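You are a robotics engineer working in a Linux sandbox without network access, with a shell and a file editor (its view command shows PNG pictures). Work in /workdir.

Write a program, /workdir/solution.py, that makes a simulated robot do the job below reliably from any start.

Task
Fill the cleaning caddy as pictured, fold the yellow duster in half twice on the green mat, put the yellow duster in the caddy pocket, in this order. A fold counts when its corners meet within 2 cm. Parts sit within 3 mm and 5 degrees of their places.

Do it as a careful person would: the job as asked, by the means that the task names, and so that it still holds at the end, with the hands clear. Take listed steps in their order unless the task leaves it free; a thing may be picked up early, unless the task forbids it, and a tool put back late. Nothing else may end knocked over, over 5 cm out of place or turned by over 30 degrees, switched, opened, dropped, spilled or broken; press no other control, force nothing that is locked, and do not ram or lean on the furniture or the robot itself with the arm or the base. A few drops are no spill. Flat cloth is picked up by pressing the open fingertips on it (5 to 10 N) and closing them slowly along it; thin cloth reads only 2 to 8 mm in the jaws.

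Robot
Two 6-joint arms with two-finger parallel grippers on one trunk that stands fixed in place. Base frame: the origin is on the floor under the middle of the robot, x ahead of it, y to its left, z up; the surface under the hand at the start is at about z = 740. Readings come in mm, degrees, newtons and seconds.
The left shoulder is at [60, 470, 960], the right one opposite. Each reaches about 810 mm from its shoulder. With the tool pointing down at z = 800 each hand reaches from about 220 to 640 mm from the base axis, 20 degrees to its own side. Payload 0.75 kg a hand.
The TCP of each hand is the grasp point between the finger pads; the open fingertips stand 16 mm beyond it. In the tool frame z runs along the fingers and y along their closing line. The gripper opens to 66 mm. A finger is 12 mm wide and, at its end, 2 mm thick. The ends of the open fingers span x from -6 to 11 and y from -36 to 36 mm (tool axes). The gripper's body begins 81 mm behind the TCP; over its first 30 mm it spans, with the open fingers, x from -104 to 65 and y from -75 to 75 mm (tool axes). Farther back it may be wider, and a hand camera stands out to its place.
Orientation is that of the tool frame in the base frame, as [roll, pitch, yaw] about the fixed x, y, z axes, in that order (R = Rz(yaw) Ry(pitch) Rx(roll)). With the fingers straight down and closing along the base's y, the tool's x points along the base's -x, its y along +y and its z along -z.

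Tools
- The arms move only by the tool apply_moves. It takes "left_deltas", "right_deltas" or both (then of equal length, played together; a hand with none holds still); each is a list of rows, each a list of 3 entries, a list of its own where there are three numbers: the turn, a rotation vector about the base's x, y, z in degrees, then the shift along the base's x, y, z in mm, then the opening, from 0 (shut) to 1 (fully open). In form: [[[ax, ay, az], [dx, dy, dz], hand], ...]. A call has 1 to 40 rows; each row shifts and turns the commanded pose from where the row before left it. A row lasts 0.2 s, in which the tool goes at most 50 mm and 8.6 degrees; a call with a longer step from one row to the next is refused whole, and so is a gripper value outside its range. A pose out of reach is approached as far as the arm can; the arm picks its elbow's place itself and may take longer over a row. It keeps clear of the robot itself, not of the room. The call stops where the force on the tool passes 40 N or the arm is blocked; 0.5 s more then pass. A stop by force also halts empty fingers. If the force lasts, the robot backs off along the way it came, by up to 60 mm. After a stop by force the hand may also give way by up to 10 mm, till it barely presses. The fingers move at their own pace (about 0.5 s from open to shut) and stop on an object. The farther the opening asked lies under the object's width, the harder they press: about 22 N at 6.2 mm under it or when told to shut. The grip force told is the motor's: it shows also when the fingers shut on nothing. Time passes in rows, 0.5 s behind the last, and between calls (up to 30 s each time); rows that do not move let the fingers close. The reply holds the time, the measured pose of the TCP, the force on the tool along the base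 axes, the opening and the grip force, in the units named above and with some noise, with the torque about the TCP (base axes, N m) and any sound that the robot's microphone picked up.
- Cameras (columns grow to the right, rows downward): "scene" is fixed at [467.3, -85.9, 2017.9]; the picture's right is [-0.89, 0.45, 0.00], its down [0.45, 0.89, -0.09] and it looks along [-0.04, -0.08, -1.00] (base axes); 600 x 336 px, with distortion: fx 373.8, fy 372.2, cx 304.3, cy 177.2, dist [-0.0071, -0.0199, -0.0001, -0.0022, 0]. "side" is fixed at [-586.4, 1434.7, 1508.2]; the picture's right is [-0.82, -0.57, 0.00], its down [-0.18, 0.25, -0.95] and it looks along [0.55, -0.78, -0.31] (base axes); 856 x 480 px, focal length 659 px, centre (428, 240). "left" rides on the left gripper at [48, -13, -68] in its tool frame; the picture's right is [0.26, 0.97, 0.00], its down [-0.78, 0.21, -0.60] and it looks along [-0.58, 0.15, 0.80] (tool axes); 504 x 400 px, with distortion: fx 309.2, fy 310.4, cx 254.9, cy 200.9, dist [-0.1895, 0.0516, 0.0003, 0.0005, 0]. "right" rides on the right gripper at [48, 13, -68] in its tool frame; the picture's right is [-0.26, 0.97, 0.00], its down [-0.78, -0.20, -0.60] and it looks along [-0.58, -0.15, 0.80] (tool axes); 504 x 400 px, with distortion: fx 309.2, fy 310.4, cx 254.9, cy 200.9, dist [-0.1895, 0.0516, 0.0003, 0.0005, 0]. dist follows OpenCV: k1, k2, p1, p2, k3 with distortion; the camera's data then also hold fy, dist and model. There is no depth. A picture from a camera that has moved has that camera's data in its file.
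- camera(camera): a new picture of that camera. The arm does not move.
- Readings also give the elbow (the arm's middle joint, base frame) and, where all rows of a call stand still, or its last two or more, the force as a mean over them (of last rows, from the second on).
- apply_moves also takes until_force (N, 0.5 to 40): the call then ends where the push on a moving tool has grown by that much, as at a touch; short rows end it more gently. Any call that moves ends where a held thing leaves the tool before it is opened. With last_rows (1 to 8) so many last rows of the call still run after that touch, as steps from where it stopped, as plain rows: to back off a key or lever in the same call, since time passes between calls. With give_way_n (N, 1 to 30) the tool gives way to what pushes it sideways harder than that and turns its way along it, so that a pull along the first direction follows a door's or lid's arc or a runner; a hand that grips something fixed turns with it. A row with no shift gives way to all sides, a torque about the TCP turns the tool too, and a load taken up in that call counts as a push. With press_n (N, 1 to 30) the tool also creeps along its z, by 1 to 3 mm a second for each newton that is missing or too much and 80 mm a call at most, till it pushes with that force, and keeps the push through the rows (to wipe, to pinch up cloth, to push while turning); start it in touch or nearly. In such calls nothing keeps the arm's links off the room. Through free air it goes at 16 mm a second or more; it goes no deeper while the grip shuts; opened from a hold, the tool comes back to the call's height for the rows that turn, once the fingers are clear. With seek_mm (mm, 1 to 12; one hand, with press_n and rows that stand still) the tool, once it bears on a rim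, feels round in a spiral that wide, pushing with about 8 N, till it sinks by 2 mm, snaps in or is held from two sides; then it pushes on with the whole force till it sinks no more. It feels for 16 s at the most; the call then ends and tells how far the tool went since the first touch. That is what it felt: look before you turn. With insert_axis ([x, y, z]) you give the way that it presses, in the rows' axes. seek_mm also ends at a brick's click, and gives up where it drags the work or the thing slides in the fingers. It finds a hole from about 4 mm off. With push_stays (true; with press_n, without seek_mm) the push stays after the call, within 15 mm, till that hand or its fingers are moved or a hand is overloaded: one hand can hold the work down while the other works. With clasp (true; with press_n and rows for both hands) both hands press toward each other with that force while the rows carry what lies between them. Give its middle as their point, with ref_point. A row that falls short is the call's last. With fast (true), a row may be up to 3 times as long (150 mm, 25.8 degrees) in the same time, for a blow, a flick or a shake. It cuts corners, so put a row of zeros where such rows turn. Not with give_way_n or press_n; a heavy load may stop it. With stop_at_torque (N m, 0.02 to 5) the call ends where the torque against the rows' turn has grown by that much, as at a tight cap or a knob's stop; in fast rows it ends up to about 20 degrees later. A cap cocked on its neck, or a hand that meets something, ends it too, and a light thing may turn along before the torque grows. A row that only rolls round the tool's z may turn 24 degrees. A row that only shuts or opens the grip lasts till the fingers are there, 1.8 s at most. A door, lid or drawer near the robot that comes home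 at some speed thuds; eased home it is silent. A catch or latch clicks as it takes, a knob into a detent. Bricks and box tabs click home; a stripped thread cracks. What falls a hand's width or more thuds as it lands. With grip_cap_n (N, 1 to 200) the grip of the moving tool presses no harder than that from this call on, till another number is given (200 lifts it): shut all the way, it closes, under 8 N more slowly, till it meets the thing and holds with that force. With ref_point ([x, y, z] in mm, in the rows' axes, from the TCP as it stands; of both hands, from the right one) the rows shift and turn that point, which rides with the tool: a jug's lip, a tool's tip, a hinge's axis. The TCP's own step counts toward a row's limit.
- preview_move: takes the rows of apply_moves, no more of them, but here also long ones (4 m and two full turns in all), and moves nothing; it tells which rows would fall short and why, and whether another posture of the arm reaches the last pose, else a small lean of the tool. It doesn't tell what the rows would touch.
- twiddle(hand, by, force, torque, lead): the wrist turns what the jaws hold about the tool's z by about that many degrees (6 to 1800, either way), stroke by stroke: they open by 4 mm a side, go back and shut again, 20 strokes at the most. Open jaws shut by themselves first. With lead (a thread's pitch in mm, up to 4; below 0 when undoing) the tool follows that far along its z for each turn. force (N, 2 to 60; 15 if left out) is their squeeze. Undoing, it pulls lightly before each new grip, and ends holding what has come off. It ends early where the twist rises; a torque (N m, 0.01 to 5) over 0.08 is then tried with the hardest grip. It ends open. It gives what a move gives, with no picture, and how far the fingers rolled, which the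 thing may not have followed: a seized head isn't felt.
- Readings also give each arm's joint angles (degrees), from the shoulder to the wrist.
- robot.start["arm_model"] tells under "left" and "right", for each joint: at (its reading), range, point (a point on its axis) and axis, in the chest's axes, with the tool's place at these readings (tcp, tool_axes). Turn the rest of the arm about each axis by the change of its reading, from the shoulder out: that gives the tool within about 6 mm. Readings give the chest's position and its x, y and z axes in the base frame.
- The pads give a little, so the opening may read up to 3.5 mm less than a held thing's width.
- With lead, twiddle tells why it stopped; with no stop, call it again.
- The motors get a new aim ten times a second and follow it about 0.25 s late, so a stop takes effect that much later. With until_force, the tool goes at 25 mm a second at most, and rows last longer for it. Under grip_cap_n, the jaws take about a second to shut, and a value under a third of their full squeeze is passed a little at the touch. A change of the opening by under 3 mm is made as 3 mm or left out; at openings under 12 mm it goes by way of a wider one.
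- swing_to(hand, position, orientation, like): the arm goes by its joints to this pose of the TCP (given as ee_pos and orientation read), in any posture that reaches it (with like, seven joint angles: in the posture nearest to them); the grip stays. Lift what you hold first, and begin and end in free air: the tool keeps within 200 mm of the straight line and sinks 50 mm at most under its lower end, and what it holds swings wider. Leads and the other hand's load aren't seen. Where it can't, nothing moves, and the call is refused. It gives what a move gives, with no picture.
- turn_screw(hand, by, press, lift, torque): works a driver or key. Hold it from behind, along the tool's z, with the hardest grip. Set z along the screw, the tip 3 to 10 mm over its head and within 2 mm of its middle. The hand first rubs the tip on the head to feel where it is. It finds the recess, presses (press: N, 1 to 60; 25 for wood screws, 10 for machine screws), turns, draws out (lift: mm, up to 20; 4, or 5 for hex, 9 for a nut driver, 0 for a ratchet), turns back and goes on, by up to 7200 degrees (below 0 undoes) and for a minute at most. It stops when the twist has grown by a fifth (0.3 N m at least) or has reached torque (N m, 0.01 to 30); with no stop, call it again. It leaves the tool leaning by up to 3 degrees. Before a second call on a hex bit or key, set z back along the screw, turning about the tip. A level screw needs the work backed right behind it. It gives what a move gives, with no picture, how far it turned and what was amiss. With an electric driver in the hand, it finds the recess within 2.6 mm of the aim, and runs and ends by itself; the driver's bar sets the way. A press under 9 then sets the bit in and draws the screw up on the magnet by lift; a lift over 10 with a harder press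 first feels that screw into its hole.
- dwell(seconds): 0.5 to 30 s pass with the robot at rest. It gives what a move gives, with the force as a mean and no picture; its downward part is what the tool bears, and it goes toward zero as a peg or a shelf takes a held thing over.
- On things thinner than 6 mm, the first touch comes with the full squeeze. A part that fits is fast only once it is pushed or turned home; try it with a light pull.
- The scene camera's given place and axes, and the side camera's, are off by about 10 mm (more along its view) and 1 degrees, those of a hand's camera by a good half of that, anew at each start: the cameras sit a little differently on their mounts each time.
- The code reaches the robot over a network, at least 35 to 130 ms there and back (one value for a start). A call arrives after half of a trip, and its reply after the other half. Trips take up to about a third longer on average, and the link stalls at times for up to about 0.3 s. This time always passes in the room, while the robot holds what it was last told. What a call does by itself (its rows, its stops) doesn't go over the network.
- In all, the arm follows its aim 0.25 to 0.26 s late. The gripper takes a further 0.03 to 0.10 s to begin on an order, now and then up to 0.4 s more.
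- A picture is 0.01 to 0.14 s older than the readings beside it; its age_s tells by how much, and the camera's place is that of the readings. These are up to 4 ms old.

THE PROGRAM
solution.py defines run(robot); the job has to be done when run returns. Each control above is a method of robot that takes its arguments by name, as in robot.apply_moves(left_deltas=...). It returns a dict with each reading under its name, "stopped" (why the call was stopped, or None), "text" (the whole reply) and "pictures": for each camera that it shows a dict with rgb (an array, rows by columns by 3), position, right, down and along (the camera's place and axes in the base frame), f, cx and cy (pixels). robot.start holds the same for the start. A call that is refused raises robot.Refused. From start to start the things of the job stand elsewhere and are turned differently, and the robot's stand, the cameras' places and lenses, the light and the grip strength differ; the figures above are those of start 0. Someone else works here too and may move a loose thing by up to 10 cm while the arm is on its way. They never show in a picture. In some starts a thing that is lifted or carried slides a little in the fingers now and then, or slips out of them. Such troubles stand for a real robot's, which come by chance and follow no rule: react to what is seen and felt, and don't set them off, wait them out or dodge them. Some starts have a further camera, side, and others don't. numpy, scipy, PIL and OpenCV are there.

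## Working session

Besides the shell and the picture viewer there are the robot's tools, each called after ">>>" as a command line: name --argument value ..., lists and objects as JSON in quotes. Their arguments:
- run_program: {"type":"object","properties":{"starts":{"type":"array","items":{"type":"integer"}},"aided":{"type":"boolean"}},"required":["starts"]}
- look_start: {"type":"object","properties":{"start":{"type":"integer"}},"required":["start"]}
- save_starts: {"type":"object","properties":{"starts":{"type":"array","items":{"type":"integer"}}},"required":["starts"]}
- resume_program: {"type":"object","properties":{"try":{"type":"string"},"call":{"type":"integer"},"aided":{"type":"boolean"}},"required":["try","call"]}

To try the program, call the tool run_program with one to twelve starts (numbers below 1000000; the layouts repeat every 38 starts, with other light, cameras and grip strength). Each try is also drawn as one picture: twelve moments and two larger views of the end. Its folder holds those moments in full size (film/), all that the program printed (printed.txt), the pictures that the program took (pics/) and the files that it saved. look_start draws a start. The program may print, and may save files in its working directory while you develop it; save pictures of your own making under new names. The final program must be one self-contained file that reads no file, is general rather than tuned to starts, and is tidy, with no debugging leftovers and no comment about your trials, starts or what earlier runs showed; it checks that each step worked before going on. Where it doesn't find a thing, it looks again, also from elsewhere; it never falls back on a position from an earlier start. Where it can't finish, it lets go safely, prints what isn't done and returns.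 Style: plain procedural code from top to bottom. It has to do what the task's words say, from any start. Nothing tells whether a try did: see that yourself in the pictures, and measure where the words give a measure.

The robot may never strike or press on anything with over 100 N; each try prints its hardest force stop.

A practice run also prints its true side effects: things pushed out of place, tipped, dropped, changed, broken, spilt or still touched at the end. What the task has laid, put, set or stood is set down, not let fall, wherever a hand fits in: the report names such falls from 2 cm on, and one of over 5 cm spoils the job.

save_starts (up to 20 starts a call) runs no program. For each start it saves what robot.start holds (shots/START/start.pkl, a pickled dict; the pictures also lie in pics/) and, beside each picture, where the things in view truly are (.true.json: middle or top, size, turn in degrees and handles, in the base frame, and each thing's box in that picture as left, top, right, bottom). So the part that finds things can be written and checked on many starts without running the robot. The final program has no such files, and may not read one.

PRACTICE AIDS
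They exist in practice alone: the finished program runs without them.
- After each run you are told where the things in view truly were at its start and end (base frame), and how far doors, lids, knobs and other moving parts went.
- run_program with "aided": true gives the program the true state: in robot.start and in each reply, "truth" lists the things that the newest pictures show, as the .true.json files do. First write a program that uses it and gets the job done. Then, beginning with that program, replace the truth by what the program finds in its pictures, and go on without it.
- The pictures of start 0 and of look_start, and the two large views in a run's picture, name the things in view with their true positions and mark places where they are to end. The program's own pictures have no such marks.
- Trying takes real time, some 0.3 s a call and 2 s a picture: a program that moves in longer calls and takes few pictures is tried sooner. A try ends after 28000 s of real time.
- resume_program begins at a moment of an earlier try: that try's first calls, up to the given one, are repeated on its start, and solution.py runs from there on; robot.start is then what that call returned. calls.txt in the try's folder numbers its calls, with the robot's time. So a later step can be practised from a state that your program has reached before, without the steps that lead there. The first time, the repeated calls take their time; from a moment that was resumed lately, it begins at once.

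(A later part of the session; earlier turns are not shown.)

```bash
cd /workdir && ls && ls src && wc -l src/*.py && cat build.sh && cat e2.py && cat src/x_log.py
```

```text
__pycache__
an2.py
b1.py
b2.py
b3.py
b4.py
build.sh
cad.py
cadgeo.pkl
dev.py
e1.py
e2.py
e3.py
ed.py
errfit.py
head.py
kin.py
mont.py
pics
plot.py
poses0.pkl
poses41.pkl
poses49.pkl
poses66.pkl
poses97.pkl
runs
sheet.py
shots
solution.py
src
start0
t1.py
t_31.py
t_b.py
t_cad.py
t_cad2.py
t_cal.py
t_cal2.py
t_col.py
t_col2.py
t_ctl.py
t_drift.py
t_ev.py
t_hand.py
t_hold.py
t_lead.py
t_leaf.py
t_model.py
t_part.py
t_plan.py
t_prof.py
t_prof2.py
t_prof3.py
t_reach.py
t_tip.py
t_tr.py
t_v.py
v
vis.py
old_p7.txt
p1_base.py
p2_calib.py
p3_room.py
p4_parts.py
p5_caddy.py
p6_plan.py
p7_find.py
p8_handle.py
x_log.py
  344 src/p1_base.py
  131 src/p2_calib.py
  137 src/p3_room.py
  265 src/p4_parts.py
   81 src/p5_caddy.py
  114 src/p6_plan.py
  184 src/p7_find.py
  334 src/p8_handle.py
   68 src/x_log.py
 1658 total
#!/bin/bash
# build.sh eN.py : experiment build;  build.sh : final build
cd /workdir
if [ -n "$1" ]; then cat src/p*.py src/x_log.py "$@" > solution.py; else cat src/p*.py > solution.py; fi
python3 -m py_compile solution.py && wc -l solution.py
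def experiment(bot):
    get_bearings(bot)
    for name in PARTS:
        if not stow(bot, name):
            print('FAILED', name); break
    park(bot, HANDS, obstacles(bot))
    look(bot, 'scene')
    print('calls', bot['robot'].n)


# ---- development harness (not part of the final program)
import pickle, traceback, time
LOG = []
TRUTH = {}
np.set_printoptions(precision=1, suppress=True, linewidth=200)


class Spy:
    def __init__(self, robot):
        self.robot, self.start, self.Refused, self.clock, self.n = robot, robot.start, robot.Refused, 0, 0
        TRUTH.update({t['name']: t for t in robot.start.get('truth', [])})

    def __getattr__(self, name):
        def call(**kw):
            r = getattr(self.robot, name)(**kw)
            self.n += 1
            for t in r.get('truth', []):
                o = TRUTH.get(t['name'])
                if o and 'centre' in t and t['name'] in (*PARTS, 'cleaning caddy', 'yellow duster') and BOT and t['name'] not in TAG[0]:
                    if norm(np.subtract(t['centre'], o['centre'])) > 4:
                        say('!! MOVED', t['name'], o['centre'], t['centre'], t.get('tilt'), 'during', name, TAG[0])
            TRUTH.update({t['name']: t for t in r.get('truth', [])})
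            self.clock = r.get('clock', self.clock)
            e = dict(call=name, n=self.n, kw=kw, reply={k: v for k, v in r.items() if k != 'text'}, clock=self.clock, tag=TAG[0])
            if BOT:
                e['bot'] = {h: {k: np.copy(v) for k, v in BOT[0][h].items() if k in ('aim', 'errors', 'gap', 'lead')} for h in HANDS}
                e['mat'] = BOT[0].get('mat')
                e['state'] = pickle.dumps({k: v for k, v in BOT[0].items() if k not in ('robot', 'ground')})
            LOG.append(e)
            return r
        return call


TAG, BOT, OFFSET = [''], [], [0]
import os
START = int(os.getcwd().split('start')[-1].split('_')[0]) if 'start' in os.getcwd() else -1


def say(*a):
    with open('say.txt', 'a') as f:
        print('[%d %.0fs]' % (BOT[0]['robot'].n, BOT[0]['robot'].clock), *a, file=f)


def run(robot):
    bot = wake(Spy(robot))
    BOT.append(bot)
    try:
        experiment(bot)
    except Exception:
        say(traceback.format_exc())
        print(traceback.format_exc()[-400:])
    finally:
        pickle.dump({k: v for k, v in bot.items() if k != 'robot'}, open('bot.pkl', 'wb'))
        pickle.dump(LOG, open('log.pkl', 'wb'))


def truth_off(bot, name, p):
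    if name not in TRUTH or 'green mat' not in TRUTH:
        return ''
    c = at_height(bot['mat'], 0) + rot_z(bot['mat'][2]) @ (np.array(TRUTH[name]['centre'], float) - at_height(TRUTH['green mat']['top'], 0))
    return 'TRUTH %s tilt %s' % (np.round((p - c)[:2], 1), TRUTH[name].get('tilt'))


def truth_of(name):
    t = TRUTH.get(name)
    return t and (t['centre'], t.get('tilt'), 'caddy', TRUTH['cleaning caddy']['centre'])
```

```bash
cd /workdir && cat src/p1_base.py
```

```text
"""Fill the cleaning caddy, fold the duster twice and lay it in the caddy's pocket.

Lengths are in mm and angles in degrees. A pose is a position and a rotation matrix in the base frame.
"""
import cv2
import numpy as np
from scipy.spatial import cKDTree
from scipy.spatial.transform import Rotation

# ---------------------------------------------------------------- the robot

HANDS = ('left', 'right')
SHOULDER = {'left': np.array([60., 470., 960.]), 'right': np.array([60., -470., 960.])}
SENSE = {'left': -1, 'right': 1}
UPPER_ARM, FOREARM, WRIST_TO_TCP = np.array([59.55, 0., 300.]), 300., 199.7
JOINT_LOW = np.array([-150., -45., 22., -100., 6., -168.])
JOINT_HIGH = np.array([150., 71.5, 165., 100., 120., 168.])
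CAMERA_AT = {'left': np.array([47.3, -12.6, -67.]), 'right': np.array([47.5, 12.6, -68.6])}
CAMERA_TURN = {'left': [-31.155, -23.985, 72.43], 'right': [-25.677, -33.36, 100.8]}
FULL_OPENING = 66.
# The likely size of an arm's errors: its joints (6), its camera's place and turn (3 + 3), its foot's place and lean (3 + 2).
ERROR_SPREAD = np.array([1., .4, .4, 2.5, 1.5, 2.5, 4, 4, 4, .35, .35, .1, 3.5, 3.5, 1.2, .3, .3])
UP = np.array([0., 0., 1.])
TABLE = 740.


class Trouble(Exception):
    """A step did not work."""


# ---------------------------------------------------------------- geometry

def rot_z(angle):
    c, s = np.cos(np.radians(angle)), np.sin(np.radians(angle))
    return np.array([[c, -s, 0.], [s, c, 0.], [0., 0., 1.]])


def rot_y(angle):
    c, s = np.cos(np.radians(angle)), np.sin(np.radians(angle))
    return np.array([[c, 0., s], [0., 1., 0.], [-s, 0., c]])


def turn(vector):
    return Rotation.from_rotvec(vector, degrees=True).as_matrix()


def turn_of(R):
    return Rotation.from_matrix(R).as_rotvec(degrees=True)


def norm(v):
    return np.linalg.norm(v, axis=-1)


def unit(v):
    return v / np.maximum(norm(v), 1e-9)[..., None]


def heading(v):
    return np.degrees(np.arctan2(v[1], v[0]))


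def wrap(angle, period=360.):
    return (angle + period / 2) % period - period / 2


def at_height(p, z):
    return np.array([p[0], p[1], z])


def compose(outer, inner):
    return outer[0] + outer[1] @ inner[0], outer[1] @ inner[1]


def invert(frame):
    return -frame[0] @ frame[1], frame[1].T


def refine(misfit, x, prior, spread, tolerance, noise):
    """One Gauss-Newton step on x; misfits well beyond the tolerance count for little."""
    now = misfit(x)
    slopes = np.array([(misfit(x + step) - now) * 1e3 for step in np.diag(spread) / 1e3]).reshape(len(x), -1)
    weighted = slopes / (1 + (now / tolerance) ** 2) / noise ** 2
    return x - spread * np.linalg.solve(weighted @ slopes.T + np.eye(len(x)), weighted @ now + (x - prior) / spread)


def tool_frame(towards, tilt=0., roll=0.):
    """Fingers down, leaning by tilt to point towards a heading; with no roll they close across that heading."""
    return rot_z(towards) @ rot_y(180 - tilt) @ rot_z(roll)


def forward(hand, q):
    """The tool's pose at these joint angles."""
    s = SENSE[hand]
    R = rot_z(s * q[0]) @ rot_y(q[1])
    p = SHOULDER[hand] + R @ UPPER_ARM
    R = R @ rot_y(q[2])
    p = p + R[:, 2] * FOREARM
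    R = R @ rot_z(s * q[3]) @ rot_y(q[4]) @ rot_z(s * q[5])
    return p + R[:, 2] * WRIST_TO_TCP, R


def inverse(hand, p, R):
    """The joint angles, elbow up, for a pose of the tool; the arm is stretched towards a pose out of reach."""
    s = SENSE[hand]
    w = p - R[:, 2] * WRIST_TO_TCP - SHOULDER[hand]
    upper, crank = norm(UPPER_ARM), np.arctan2(UPPER_ARM[0], UPPER_ARM[2])
    bend = np.arccos(np.clip((w @ w - upper ** 2 - FOREARM ** 2) / (2 * upper * FOREARM), -1, 1))
    lean = np.arctan2(norm(w[:2]), w[2]) - np.arctan2(FOREARM * np.sin(bend), upper + FOREARM * np.cos(bend))
    M = (rot_z(heading(w)) @ rot_y(np.degrees(lean + bend))).T @ R
    return np.degrees([s * np.arctan2(w[1], w[0]), lean - crank, bend + crank, s * np.arctan2(M[1, 2], M[0, 2]),
                       np.arccos(np.clip(M[2, 2], -1, 1)), s * np.arctan2(M[2, 1], -M[2, 0])])


def joint_room(hand, p, R):
    """By how many degrees the joints stay inside their comfortable range at this pose; below 0 if they don't."""
    q = inverse(hand, p, R)
    return min(np.min(q - JOINT_LOW), np.min(JOINT_HIGH - q))


# ---------------------------------------------------------------- moving

def note_readings(bot, reply):
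    for hand in HANDS:
        R = Rotation.from_euler('xyz', reply[hand + '_orientation'], degrees=True).as_matrix()
        bot[hand].update(read=inverse(hand, np.array(reply[hand + '_ee_pos']), R), gap=reply[hand + '_opening'],
                         squeeze=reply[hand + '_grip_force'], force=np.array(reply[hand + '_wrist_force']))
    bot['stopped'] = reply['stopped']


def wake(robot):
    """The program's picture of the robot: for each arm its readings, its last command and its calibration."""
    bot = {'robot': robot, 'gains': {}}
    for hand in HANDS:
        bot[hand] = {'errors': 0 * ERROR_SPREAD, 'grip': 1., 'holds': None, 'load': ()}
    note_readings(bot, robot.start)
    for hand in HANDS:
        anchor(bot, hand)
    return bot


def friction_leads(q):
    """How far each joint's command leads its reading while it turns backward and forward; the shoulder's load adds to it."""
    upper, fore, tool = np.sin(np.radians([q[1] + 11, q[1] + q[2], q[1] + q[2] + q[4]]))
    return np.array([[-.14, -.35 - 1.35 * upper - .7 * fore - .15 * tool, -.8, -.1, -.2, -.15],
                     [.14, -.05 - .35 * upper - .1 * tool, -.1, .1, .22, .15]])


def anchor(bot, hand):
    """Rows only shift the command, so set it outright, to where the hand is now."""
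    arm = bot[hand]
    arm['aim'] = arm['read'] + friction_leads(arm['read']).mean(0)
    p, R = forward(hand, arm['aim'])
    angles = Rotation.from_matrix(R).as_euler('xyz', degrees=True)
    try:
        note_readings(bot, bot['robot'].swing_to(hand=hand, position=p.tolist(), orientation=angles.tolist(),
                                                 like=np.insert(arm['read'], 2, 0).tolist()))
    except bot['robot'].Refused:
        arm['aim'] = arm['read']


def true_pose(hand, read, errors):
    p, R = forward(hand, read + errors[:6])
    lean = turn([*errors[15:], 0])
    return SHOULDER[hand] + errors[12:15] + lean @ (p - SHOULDER[hand]), lean @ R


def reading_for(hand, p, R, errors):
    lean = turn([*errors[15:], 0])
    return inverse(hand, SHOULDER[hand] + (p - SHOULDER[hand] - errors[12:15]) @ lean, lean.T @ R) - errors[:6]


def pose(bot, hand):
    return true_pose(hand, bot[hand]['read'], bot[hand]['errors'])


def joints(bot, hand):
    """The joint angles that would put a faultless arm's tool where this one's is."""
    return inverse(hand, *pose(bot, hand))


def steps(count):
    """Fractions of a way that start and end gently."""
    t = np.arange(1, count + 1) / count
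    return t - .6 * np.sin(2 * np.pi * t) / (2 * np.pi)


def line(hand, start, end, pace=25.):
    """Joint angles, one set a row, along the straight way between two poses."""
    (p, R), (p_end, R_end) = start, end
    spin = turn_of(R_end @ R.T)
    count = int(max(1, np.ceil(max(norm(p_end - p) / pace, norm(spin) / 5))))
    return [inverse(hand, p + (p_end - p) * t, turn(spin * t) @ R) for t in steps(count)]


def arc(hand, q, q_end, pace=28.):
    """Joint angles, one set a row, turning all joints evenly."""
    poses = [forward(hand, q + (q_end - q) * t) for t in np.linspace(0, 1, 7)]
    length = sum(norm(b[0] - a[0]) for a, b in zip(poses, poses[1:]))
    angle = sum(norm(turn_of(b[1] @ a[1].T)) for a, b in zip(poses, poses[1:]))
    return [q + (q_end - q) * t for t in steps(int(max(1, np.ceil(max(length / pace, angle / 12)))))]


def aims_for(hand, arm, path):
    """The commands that make the soft, sticking joints follow a path."""
    at, aim, aims = arm['read'].copy(), arm['aim'].copy(), []
    for q in path:
        wanted = reading_for(hand, *forward(hand, q), arm['errors'])
        moves, leads = np.abs(wanted - at) > .04, friction_leads(wanted)
        aim[moves] = (wanted + np.where(wanted > at, leads[1], leads[0]))[moves]
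        at[moves] = wanted[moves]
        aims.append(aim.copy())
    return aims


def row_between(hand, q, q_next, grip):
    (p, R), (p_next, R_next) = forward(hand, q), forward(hand, q_next)
    return [turn_of(R_next @ R.T).tolist(), (p_next - p).tolist(), float(grip)]


def astray(arm):
    """Whether an arm's joints are farther from their command than friction and a touch explain."""
    lead, leads = arm['aim'] - arm['read'], friction_leads(arm['read'])
    return np.max(np.maximum(lead - leads[1], leads[0] - lead) / [1, 1, 1, 2, 2, 2]) > 3


def play(bot, aims, grips=None):
    """Send lists of commanded joint angles, and of openings, to one or both arms."""
    count = max(len(a) for a in aims.values())
    rows, last = {hand: [] for hand in aims}, {hand: bot[hand]['aim'] for hand in aims}
    for i in range(count):
        goal = {hand: aims[hand][min(i, len(aims[hand]) - 1)] for hand in aims}
        whole = [row_between(hand, last[hand], goal[hand], 0) for hand in aims]
        parts = int(max(1, np.ceil(max(max(norm(spin) / 8, norm(shift) / 46) for spin, shift, _ in whole))))
        for hand in aims:
            if grips and hand in grips:
                bot[hand]['grip'] = grips[hand][min(i, len(grips[hand]) - 1)]
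            between = np.linspace(last[hand], goal[hand], parts + 1)
            rows[hand] += [row_between(hand, a, b, bot[hand]['grip']) for a, b in zip(between, between[1:])]
        last = goal
    for hand in aims:
        bot[hand]['aim'] = last[hand]
    for first in range(0, len(rows[hand]), 40):
        deltas = {hand + '_deltas': rows[hand][first:first + 40] for hand in aims}
        note_readings(bot, bot['robot'].apply_moves(**deltas))
        if bot['stopped']:
            break
    reason = bot['stopped'] or any(astray(bot[hand]) for hand in aims) and 'an arm fell short of its goal'
    if reason:
        for hand in aims:
            anchor(bot, hand)
        raise Trouble(reason)


def follow(bot, paths, grips=None):
    """Lead one or both arms along paths of joint angles."""
    play(bot, {hand: aims_for(hand, bot[hand], paths[hand]) for hand in paths}, grips)


def move(bot, hand, p, R, pace=25.):
    follow(bot, {hand: line(hand, pose(bot, hand), (p, R), pace)})


def settle(bot, hand, p, R, within, tries=3):
    """Nudge the joints until the tool is truly at this pose."""
    arm = bot[hand]
    for _ in range(tries):
        if norm(pose(bot, hand)[0] - p) < within:
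            return
        off = reading_for(hand, p, R, arm['errors']) - arm['read']
        lead, leads = arm['aim'] - arm['read'], friction_leads(arm['read'])
        lead = np.where(off > 0, np.maximum(lead, leads[1] - .1), np.minimum(lead, leads[0] + .1))
        play(bot, {hand: [np.where(np.abs(off) > [.05, .05, .08, .12, .12, .3], arm['read'] + off + lead, arm['aim'])]})


def set_grip(bot, hand, gap, rows=1):
    grips = np.linspace(bot[hand]['grip'], np.clip(gap / FULL_OPENING, 0, 1), rows + 1)[1:]
    play(bot, {hand: [bot[hand]['aim']] * rows}, {hand: grips})


# ---------------------------------------------------------------- seeing

def camera_pose(hand, read, errors):
    p, R = true_pose(hand, read, errors)
    return p + R @ (CAMERA_AT[hand] + errors[6:9]), R @ turn(errors[9:12]) @ turn(CAMERA_TURN[hand])


def place_camera(view, errors):
    p, R = true_pose(view['camera'], view['read'], errors)
    view['p'], view['R'] = camera_pose(view['camera'], view['read'], errors)
    view['mount'] = ((view['p'] - p) @ R, R.T @ view['R'])


def view_of(bot, camera, picture):
    axes = np.array([picture['right'], picture['down'], picture['along']], float).T
    rgb = cv2.GaussianBlur(picture['rgb'].astype(np.float32), (0, 0), .7) * bot['gains'].get(camera, 1)
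    view = {'camera': camera, 'rgb': rgb,
            'p': np.array(picture['position'], float), 'R': Rotation.from_matrix(axes).as_matrix(),
            'f': np.array([picture['f'], picture.get('fy', picture['f'])]),
            'c': np.array([picture['cx'], picture['cy']]), 'dist': np.array(picture.get('dist', np.zeros(5)), float)}
    if camera in HANDS:
        R = view['R'] @ turn(CAMERA_TURN[camera]).T
        view['read'] = inverse(camera, view['p'] - R @ CAMERA_AT[camera], R)
        view['gap'] = bot[camera]['gap']
        place_camera(view, bot[camera]['errors'])
    elif camera in bot:
        view['p'], view['R'] = bot[camera]
    return view


def look(bot, camera):
    return view_of(bot, camera, bot['robot'].camera(camera=camera)['pictures'][camera])


def project(view, points):
    """Pixels of points in the base frame; points far outside the view land far outside the picture."""
    local = (points - view['p']) @ view['R']
    x, y = (local[..., i] / np.maximum(local[..., 2], 1e-3) for i in (0, 1))
    r2 = np.minimum(x * x + y * y, 2.5)
    k1, k2, p1, p2, k3 = view['dist']
    gain = 1 + r2 * (k1 + r2 * (k2 + r2 * k3))
    bent = np.stack([x * gain + 2 * p1 * x * y + p2 * (r2 + 2 * x * x),
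                     y * gain + 2 * p2 * x * y + p1 * (r2 + 2 * y * y)], -1)
    return np.clip(bent * view['f'] + view['c'], -1e4, 1e4)


def rays(view, pixels):
    """Directions of pixels in the camera's axes."""
    K = np.array([[view['f'][0], 0, view['c'][0]], [0, view['f'][1], view['c'][1]], [0, 0, 1]])
    flat = cv2.undistortPointsIter(np.asarray(pixels, float).reshape(-1, 1, 2), K, view['dist'], None, None,
                                   (cv2.TERM_CRITERIA_COUNT, 20, 0))[:, 0]
    return np.c_[flat, np.ones(len(flat))]


def on_level(p, directions, z):
    return p + directions * ((z - p[2]) / np.minimum(directions[..., 2], -1e-3))[..., None]


def sample(image, pixels, outside=0.):
    """Values of an image at pixels of any shape."""
    flat = pixels.reshape(-1, 2).astype(np.float32)
    padded = np.concatenate([flat, np.zeros((-len(flat) % 1024, 2), np.float32)]).reshape(-1, 1024, 2)
    values = cv2.remap(image, padded, None, cv2.INTER_LINEAR, borderValue=(outside,) * 4)
    return values.reshape((-1,) + image.shape[2:])[:len(flat)].reshape(pixels.shape[:-1] + image.shape[2:])
```

```bash
cd /workdir && cat src/p2_calib.py src/p3_room.py
```

```text
# ---------------------------------------------------------------- the mat, and calibrating the arms on it

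MAT_HALF, MAT_TOP = np.array([180., 190.]), TABLE + 2
MAT_COLOUR = np.array([.59, 1., .70])


def ratios(rgb):
    return (rgb[..., 0] + 1) / (rgb[..., 1] + 1), (rgb[..., 2] + 1) / (rgb[..., 1] + 1)


def is_mat(rgb):
    red, blue = ratios(rgb)
    return (red > .35) & (red < .8) & (blue > .5) & (blue < .9) & (rgb[..., 1] > 35)


def is_duster(rgb):
    red, blue = ratios(rgb)
    return (red > 1.05) & (red < 1.6) & (blue < .42) & (rgb[..., 0] > 60)


def is_wood(rgb):
    red, blue = ratios(rgb)
    return (red > 1.1) & (red < 1.5) & (blue > .45) & (blue < .82) & (rgb[..., 0] > 60)


def ground(low, high, step, z):
    """A level grid of points."""
    x, y = np.meshgrid(np.arange(low[0], high[0], step), np.arange(low[1], high[1], step), indexing='ij')
    return np.stack([x, y, np.full_like(x, z, dtype=float)], -1)


def find_mat(views):
    """The mat's middle and turn (x, y, angle), to a centimetre or two, or None."""
    grid = ground((100, -600), (900, 500), 5., MAT_TOP)
    votes = np.zeros(grid.shape[:2], np.float32)
    for view in views:
        rgb = sample(view['rgb'], project(view, grid))
        votes += 1. * (is_mat(rgb) | is_duster(rgb)) - is_wood(rgb)
    votes = np.sign(votes)
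    around = ground((-300, -300), (301, 301), 5., 0)
    best = (0, None)
    for angle in range(-30, 31, 3):
        outside = np.max(np.abs(around @ rot_z(angle))[..., :2] - MAT_HALF, -1)
        kernel = (1. * (outside < 0) - ((outside > 0) & (outside < 35))).astype(np.float32)
        score = cv2.filter2D(votes, -1, kernel, borderType=cv2.BORDER_CONSTANT) / np.sum(outside < 0)
        if score.max() > max(best[0], .7):
            best = (score.max(), np.r_[grid[np.unravel_index(score.argmax(), score.shape)][:2], angle])
    return best[1]


def mat_outline(view):
    """Rays to where the mat meets the table in a picture, and rays to points just outside these."""
    rgb = view['rgb']
    green = rgb[..., 1] - rgb[..., 0]
    mask = cv2.morphologyEx(is_mat(rgb).astype(np.uint8), cv2.MORPH_OPEN, np.ones((3, 3)))
    contours = cv2.findContours(mask, cv2.RETR_LIST, cv2.CHAIN_APPROX_NONE)[0]
    pixels = np.concatenate([np.ones((1, 2))] + [c[::3, 0] for c in contours if len(c) > 60])
    smooth = cv2.GaussianBlur(green, (0, 0), 2)
    out = -unit(sample(np.dstack([cv2.Sobel(smooth, -1, 1, 0), cv2.Sobel(smooth, -1, 0, 1)]), pixels))
    across = np.arange(-4, 5.1, .5)
    colours = sample(rgb, pixels[:, None] + out[:, None] * across[:, None])
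    good = is_mat(colours[:, 1]) & is_mat(colours[:, 3]) & is_wood(colours[:, -1]) & is_wood(colours[:, -3])
    profile = colours[..., 1] - colours[..., 0]
    share = (profile - profile[:, -2:-1]) / np.maximum(profile[:, 1:2] - profile[:, -2:-1], 1)
    pixels = pixels + out * (across[0] - .25 + .5 * np.clip(share, 0, 1).sum(1))[:, None]
    return rays(view, pixels)[good], rays(view, pixels + out)[good]


def mat_misfit(p, R, outline, mat, sides=None):
    """How far, as an angle seen from a camera, the outline lies from the mat's sides; and which sides these are."""
    frame, middle = rot_z(mat[2]), np.r_[mat[:2], 0]
    normals = np.array([[1., 0], [0, 1], [-1, 0], [0, -1]])
    p, R = (p - middle) @ frame, frame.T @ R
    points = on_level(p, outline[0] @ R.T, MAT_TOP)
    if sides is None:
        outward = on_level(p, outline[1] @ R.T, MAT_TOP) - points
        beyond = points[:, :2] @ normals.T - np.tile(MAT_HALF, 2)
        sides = np.argmin(np.abs(beyond) + 300 * (unit(outward[:, :2]) @ normals.T < .3), 1)
    half = MAT_HALF[sides % 2]
    sees_flank = normals[sides] @ p[:2] > half
    points = on_level(p, outline[0] @ R.T, np.where(sees_flank, TABLE, MAT_TOP))
    return (np.sum(points[:, :2] * normals[sides], 1) - half) / norm(points - p), sides


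def calibrate(bot, views, mat):
    """Fit both arms' joint and camera errors, and the mat's place, to the mat's outline in the hands' pictures."""
    outlines = [mat_outline(view) for view in views]
    spread = np.r_[ERROR_SPREAD, ERROR_SPREAD, 50, 50, 5]
    prior = np.r_[0 * ERROR_SPREAD, 0 * ERROR_SPREAD, mat]
    x = np.r_[bot['left']['errors'], bot['right']['errors'], mat]

    def misfits(x, sides):
        found = []
        for view, outline, side in zip(views, outlines, sides):
            errors = x[:-3].reshape(2, -1)[HANDS.index(view['camera'])]
            found.append(mat_misfit(*camera_pose(view['camera'], view['read'], errors), outline, x[-3:], side))
        return np.concatenate([f[0] for f in found]) * 310, [f[1] for f in found]

    for tolerance in (20, 15, 10, 7, 5, 3, 2, 1.5, 1, 1, .7, .7, .7):
        sides = misfits(x, [None] * len(views))[1]
        x = refine(lambda x: misfits(x, sides)[0], x, prior, spread, tolerance, 1.)
    (bot['left']['errors'], bot['right']['errors']), bot['mat'] = x[:-3].reshape(2, -1), x[-3:]
    for view in views:
        place_camera(view, bot[view['camera']]['errors'])
    return np.abs(misfits(x, sides)[0])


def balance_colours(bot, views):
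    """Take each camera's colour cast off its pictures, these and all later ones, going by the mat's green."""
    for camera in {view['camera'] for view in views}:
        mine = [view for view in views if view['camera'] == camera]
        green = np.concatenate([view['rgb'][is_mat(view['rgb'])] for view in mine])
        gains = np.float32(MAT_COLOUR / np.median(green / green[:, 1:2], 0))
        bot['gains'][camera] = bot['gains'].get(camera, 1) * gains
        for view in mine:
            view['rgb'] *= gains


def align_scene_camera(bot, view):
    """Correct the scene camera's given pose so that it sees the mat where the hands found it."""
    outline, x, spread = mat_outline(view), np.zeros(6), np.array([10., 10, 15, 1, 1, 1])

    def misfits(x, sides=None):
        return mat_misfit(view['p'] + x[:3], turn(x[3:]) @ view['R'], outline, bot['mat'], sides)

    for tolerance in (20, 10, 5, 3, 2, 1, .7, .5, .5):
        sides = misfits(x)[1]
        x = refine(lambda x: misfits(x, sides)[0] * view['f'][0], x, np.zeros(6), spread, tolerance, .7)
    bot['scene'] = view['p'], view['R'] = view['p'] + x[:3], turn(x[3:]) @ view['R']


# ---------------------------------------------------------------- keeping clear of things

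def box_points(low, high, spacing):
    axes = [np.linspace(a, b, int(np.ceil((b - a) / spacing)) + 1) for a, b in zip(low, high)]
    points = np.stack(np.meshgrid(*axes), -1).reshape(-1, 3)
    return points[np.any((points == low) | (points == high), 1)]


def finger_points(gap):
    """Points on both fingers, in the tool frame."""
    back = np.array([0., 6, 12, 20, 28, 37, 46, 56, 66, 80])
    low, high = np.maximum(-3.5 - .3 * back, -24), np.minimum(8.5 + .3 * back, 30)
    return np.concatenate([np.c_[low + (high - low) * along, side * (gap / 2 + out * (2 + .28 * back)), 16 - back]
                           for side in (-1, 1) for out in (0, 1) for along in (0, .5, 1)])


def body_points(hand):
    """Points on the gripper's rail, motor and cameras and on the wrist, in the tool frame."""
    camera = CAMERA_AT[hand] + [4, 0, -6]
    return np.concatenate([box_points([-20, -75, -108], [20, 75, -81], 15), box_points(camera - 14, camera + 14, 14),
                           box_points([-104, -24, -140], [-50, 24, -88], 18),
                           box_points([-30, -32, -230], [30, 32, -110], 32)])


BODY = {hand: body_points(hand) for hand in HANDS}


def solid(centre, half, R=np.eye(3), is_round=False):
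    return {'centre': np.array(centre, float), 'half': np.array(half, float), 'R': R, 'round': is_round}


def distance_to(solids, points):
    """How far each point is from the nearest of these boxes and cylinders."""
    least = np.full(points.shape[:-1], np.inf)
    for s in solids:
        local = np.abs((points - s['centre']) @ s['R'])
        if s['round']:
            local = np.stack([norm(local[..., :2]), 0 * local[..., 1], local[..., 2]], -1)
        over = local - s['half']
        least = np.minimum(least, norm(np.maximum(over, 0)) + np.minimum(over.max(-1), 0))
    return least


def furniture(bot):
    """The table, the robot's own stand, the leaflet behind the mat, and the synthesizer's end of the table."""
    foot, frame = bot['leaflet']
    return [solid([500, 0, TABLE - 500], [2000, 2000, 500]), solid([0, 0, 640], [192, 800, 200]),
            solid(foot + frame @ [146, 0, 96], [84, 212, 153], frame @ rot_y(30)),
            solid(foot + frame @ [20, 1000, 0], [260, 290, 80], frame)]


def clearance(hand, p, R, gap, solids, load=()):
    points = np.concatenate([finger_points(gap), BODY[hand], np.reshape(load, (-1, 3))])
    return distance_to(solids, p + points @ R.T).min()


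def path_clearance(hand, path, gap, solids, load=()):
    points = np.concatenate([finger_points(gap), BODY[hand], np.reshape(load, (-1, 3))])
    return distance_to(solids, np.array([p + points @ R.T for p, R in (forward(hand, q) for q in path)])).min()


def raised(hand, p, R, z):
    """The pose lifted to a height, and drawn towards the shoulder as far as the arm's reach demands."""
    p = at_height(p, max(p[2], z))
    for _ in range(40):
        if inverse(hand, p, R)[2] >= JOINT_LOW[2] - 1:
            break
        p = p + 5 * unit(at_height(SHOULDER[hand], p[2]) - p)
    return p, R


def route(bot, hand, p, R, solids, margin=20., pace=28.):
    """Joint angles that take a hand to a pose: directly if the way is free, else up, over and down."""
    here, goal, gap, load = pose(bot, hand), (p, R), bot[hand]['gap'], bot[hand]['load']
    margin = min(margin, *(clearance(hand, *end, gap, solids, load) - 1.5 for end in (here, goal)))
    best = (-np.inf, None)
    for z, back in ((0, 0), (880, 0), (920, 0), (960, 0), (1000, 0), (1000, 70), (1060, 70), (1060, 160)):
        first, last = (raised(hand, end[0] + back * unit(at_height(SHOULDER[hand] - end[0], 0)), end[1], z)
                       for end in (here, goal))
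        path = arc(hand, inverse(hand, *first), inverse(hand, *last), pace)
        if z:
            path = line(hand, here, first, pace) + path + line(hand, last, goal, pace)
        free = path_clearance(hand, path, gap, solids, load)
        if free > best[0]:
            best = (free, path)
        if free >= margin:
            break
    return best[1]


def unexplored(bot):
    """What the hands keep clear of while they don't know yet what stands on the table."""
    return furniture(bot) + [solid([500, 0, TABLE], [2000, 2000, 115])]


def parking_pose(hand):
    """A pose at a hand's own side, out of the other hand's way and out of the scene camera's view."""
    return SHOULDER[hand] + [210, -SENSE[hand] * 150, 60], tool_frame(-SENSE[hand] * 35)


def park(bot, hands, solids):
    follow(bot, {hand: route(bot, hand, *parking_pose(hand), solids) for hand in hands})


def viewpoint(hand, target, distance, R):
    """The pose with this turn of the tool at which its camera sees the target just above the open fingertips."""
    return target - R @ (CAMERA_AT[hand] + distance * turn(CAMERA_TURN[hand]) @ unit(np.array([0, -.2, 1]))), R


def viewpoints(hand, target, distances, solids, steepness=.7, count=600, margin=25):
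    """Poses within reach and clear of things from which a hand's camera looks down on the target."""
    rng, found = np.random.default_rng(0), []
    for _ in range(count):
        towards = heading(target - SHOULDER[hand]) + rng.uniform(-50, 50)
        R = tool_frame(towards, rng.uniform(-30, 60), rng.uniform(-170, 170))
        p, R = viewpoint(hand, target, rng.uniform(*distances), R)
        if (-unit(target - p - R @ CAMERA_AT[hand])[2] > steepness and joint_room(hand, p, R) > 5
                and clearance(hand, p, R, FULL_OPENING, solids) > margin):
            found.append((p, R))
    return found


def most_varied(hand, poses, count):
    """So many of the poses, as different in their joint angles as can be, in an order that is short to travel."""
    q = np.array([inverse(hand, *candidate) for candidate in poses]) / [25, 25, 35, 40, 30, 80]
    chosen = [int(np.argmin(q[:, 5]))]
    while len(chosen) < min(count, len(poses)):
        chosen.append(int(np.argmax(norm(q[:, None] - q[chosen]).min(1))))
    return [poses[i] for i in sorted(chosen, key=lambda i: q[i, 5])]


def look_from(bot, hand, p, R, solids):
    path = route(bot, hand, p, R, solids)
    follow(bot, {hand: path + path[-1:] * 2}, {hand: [bot[hand]['grip']]})
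    return look(bot, hand)
```

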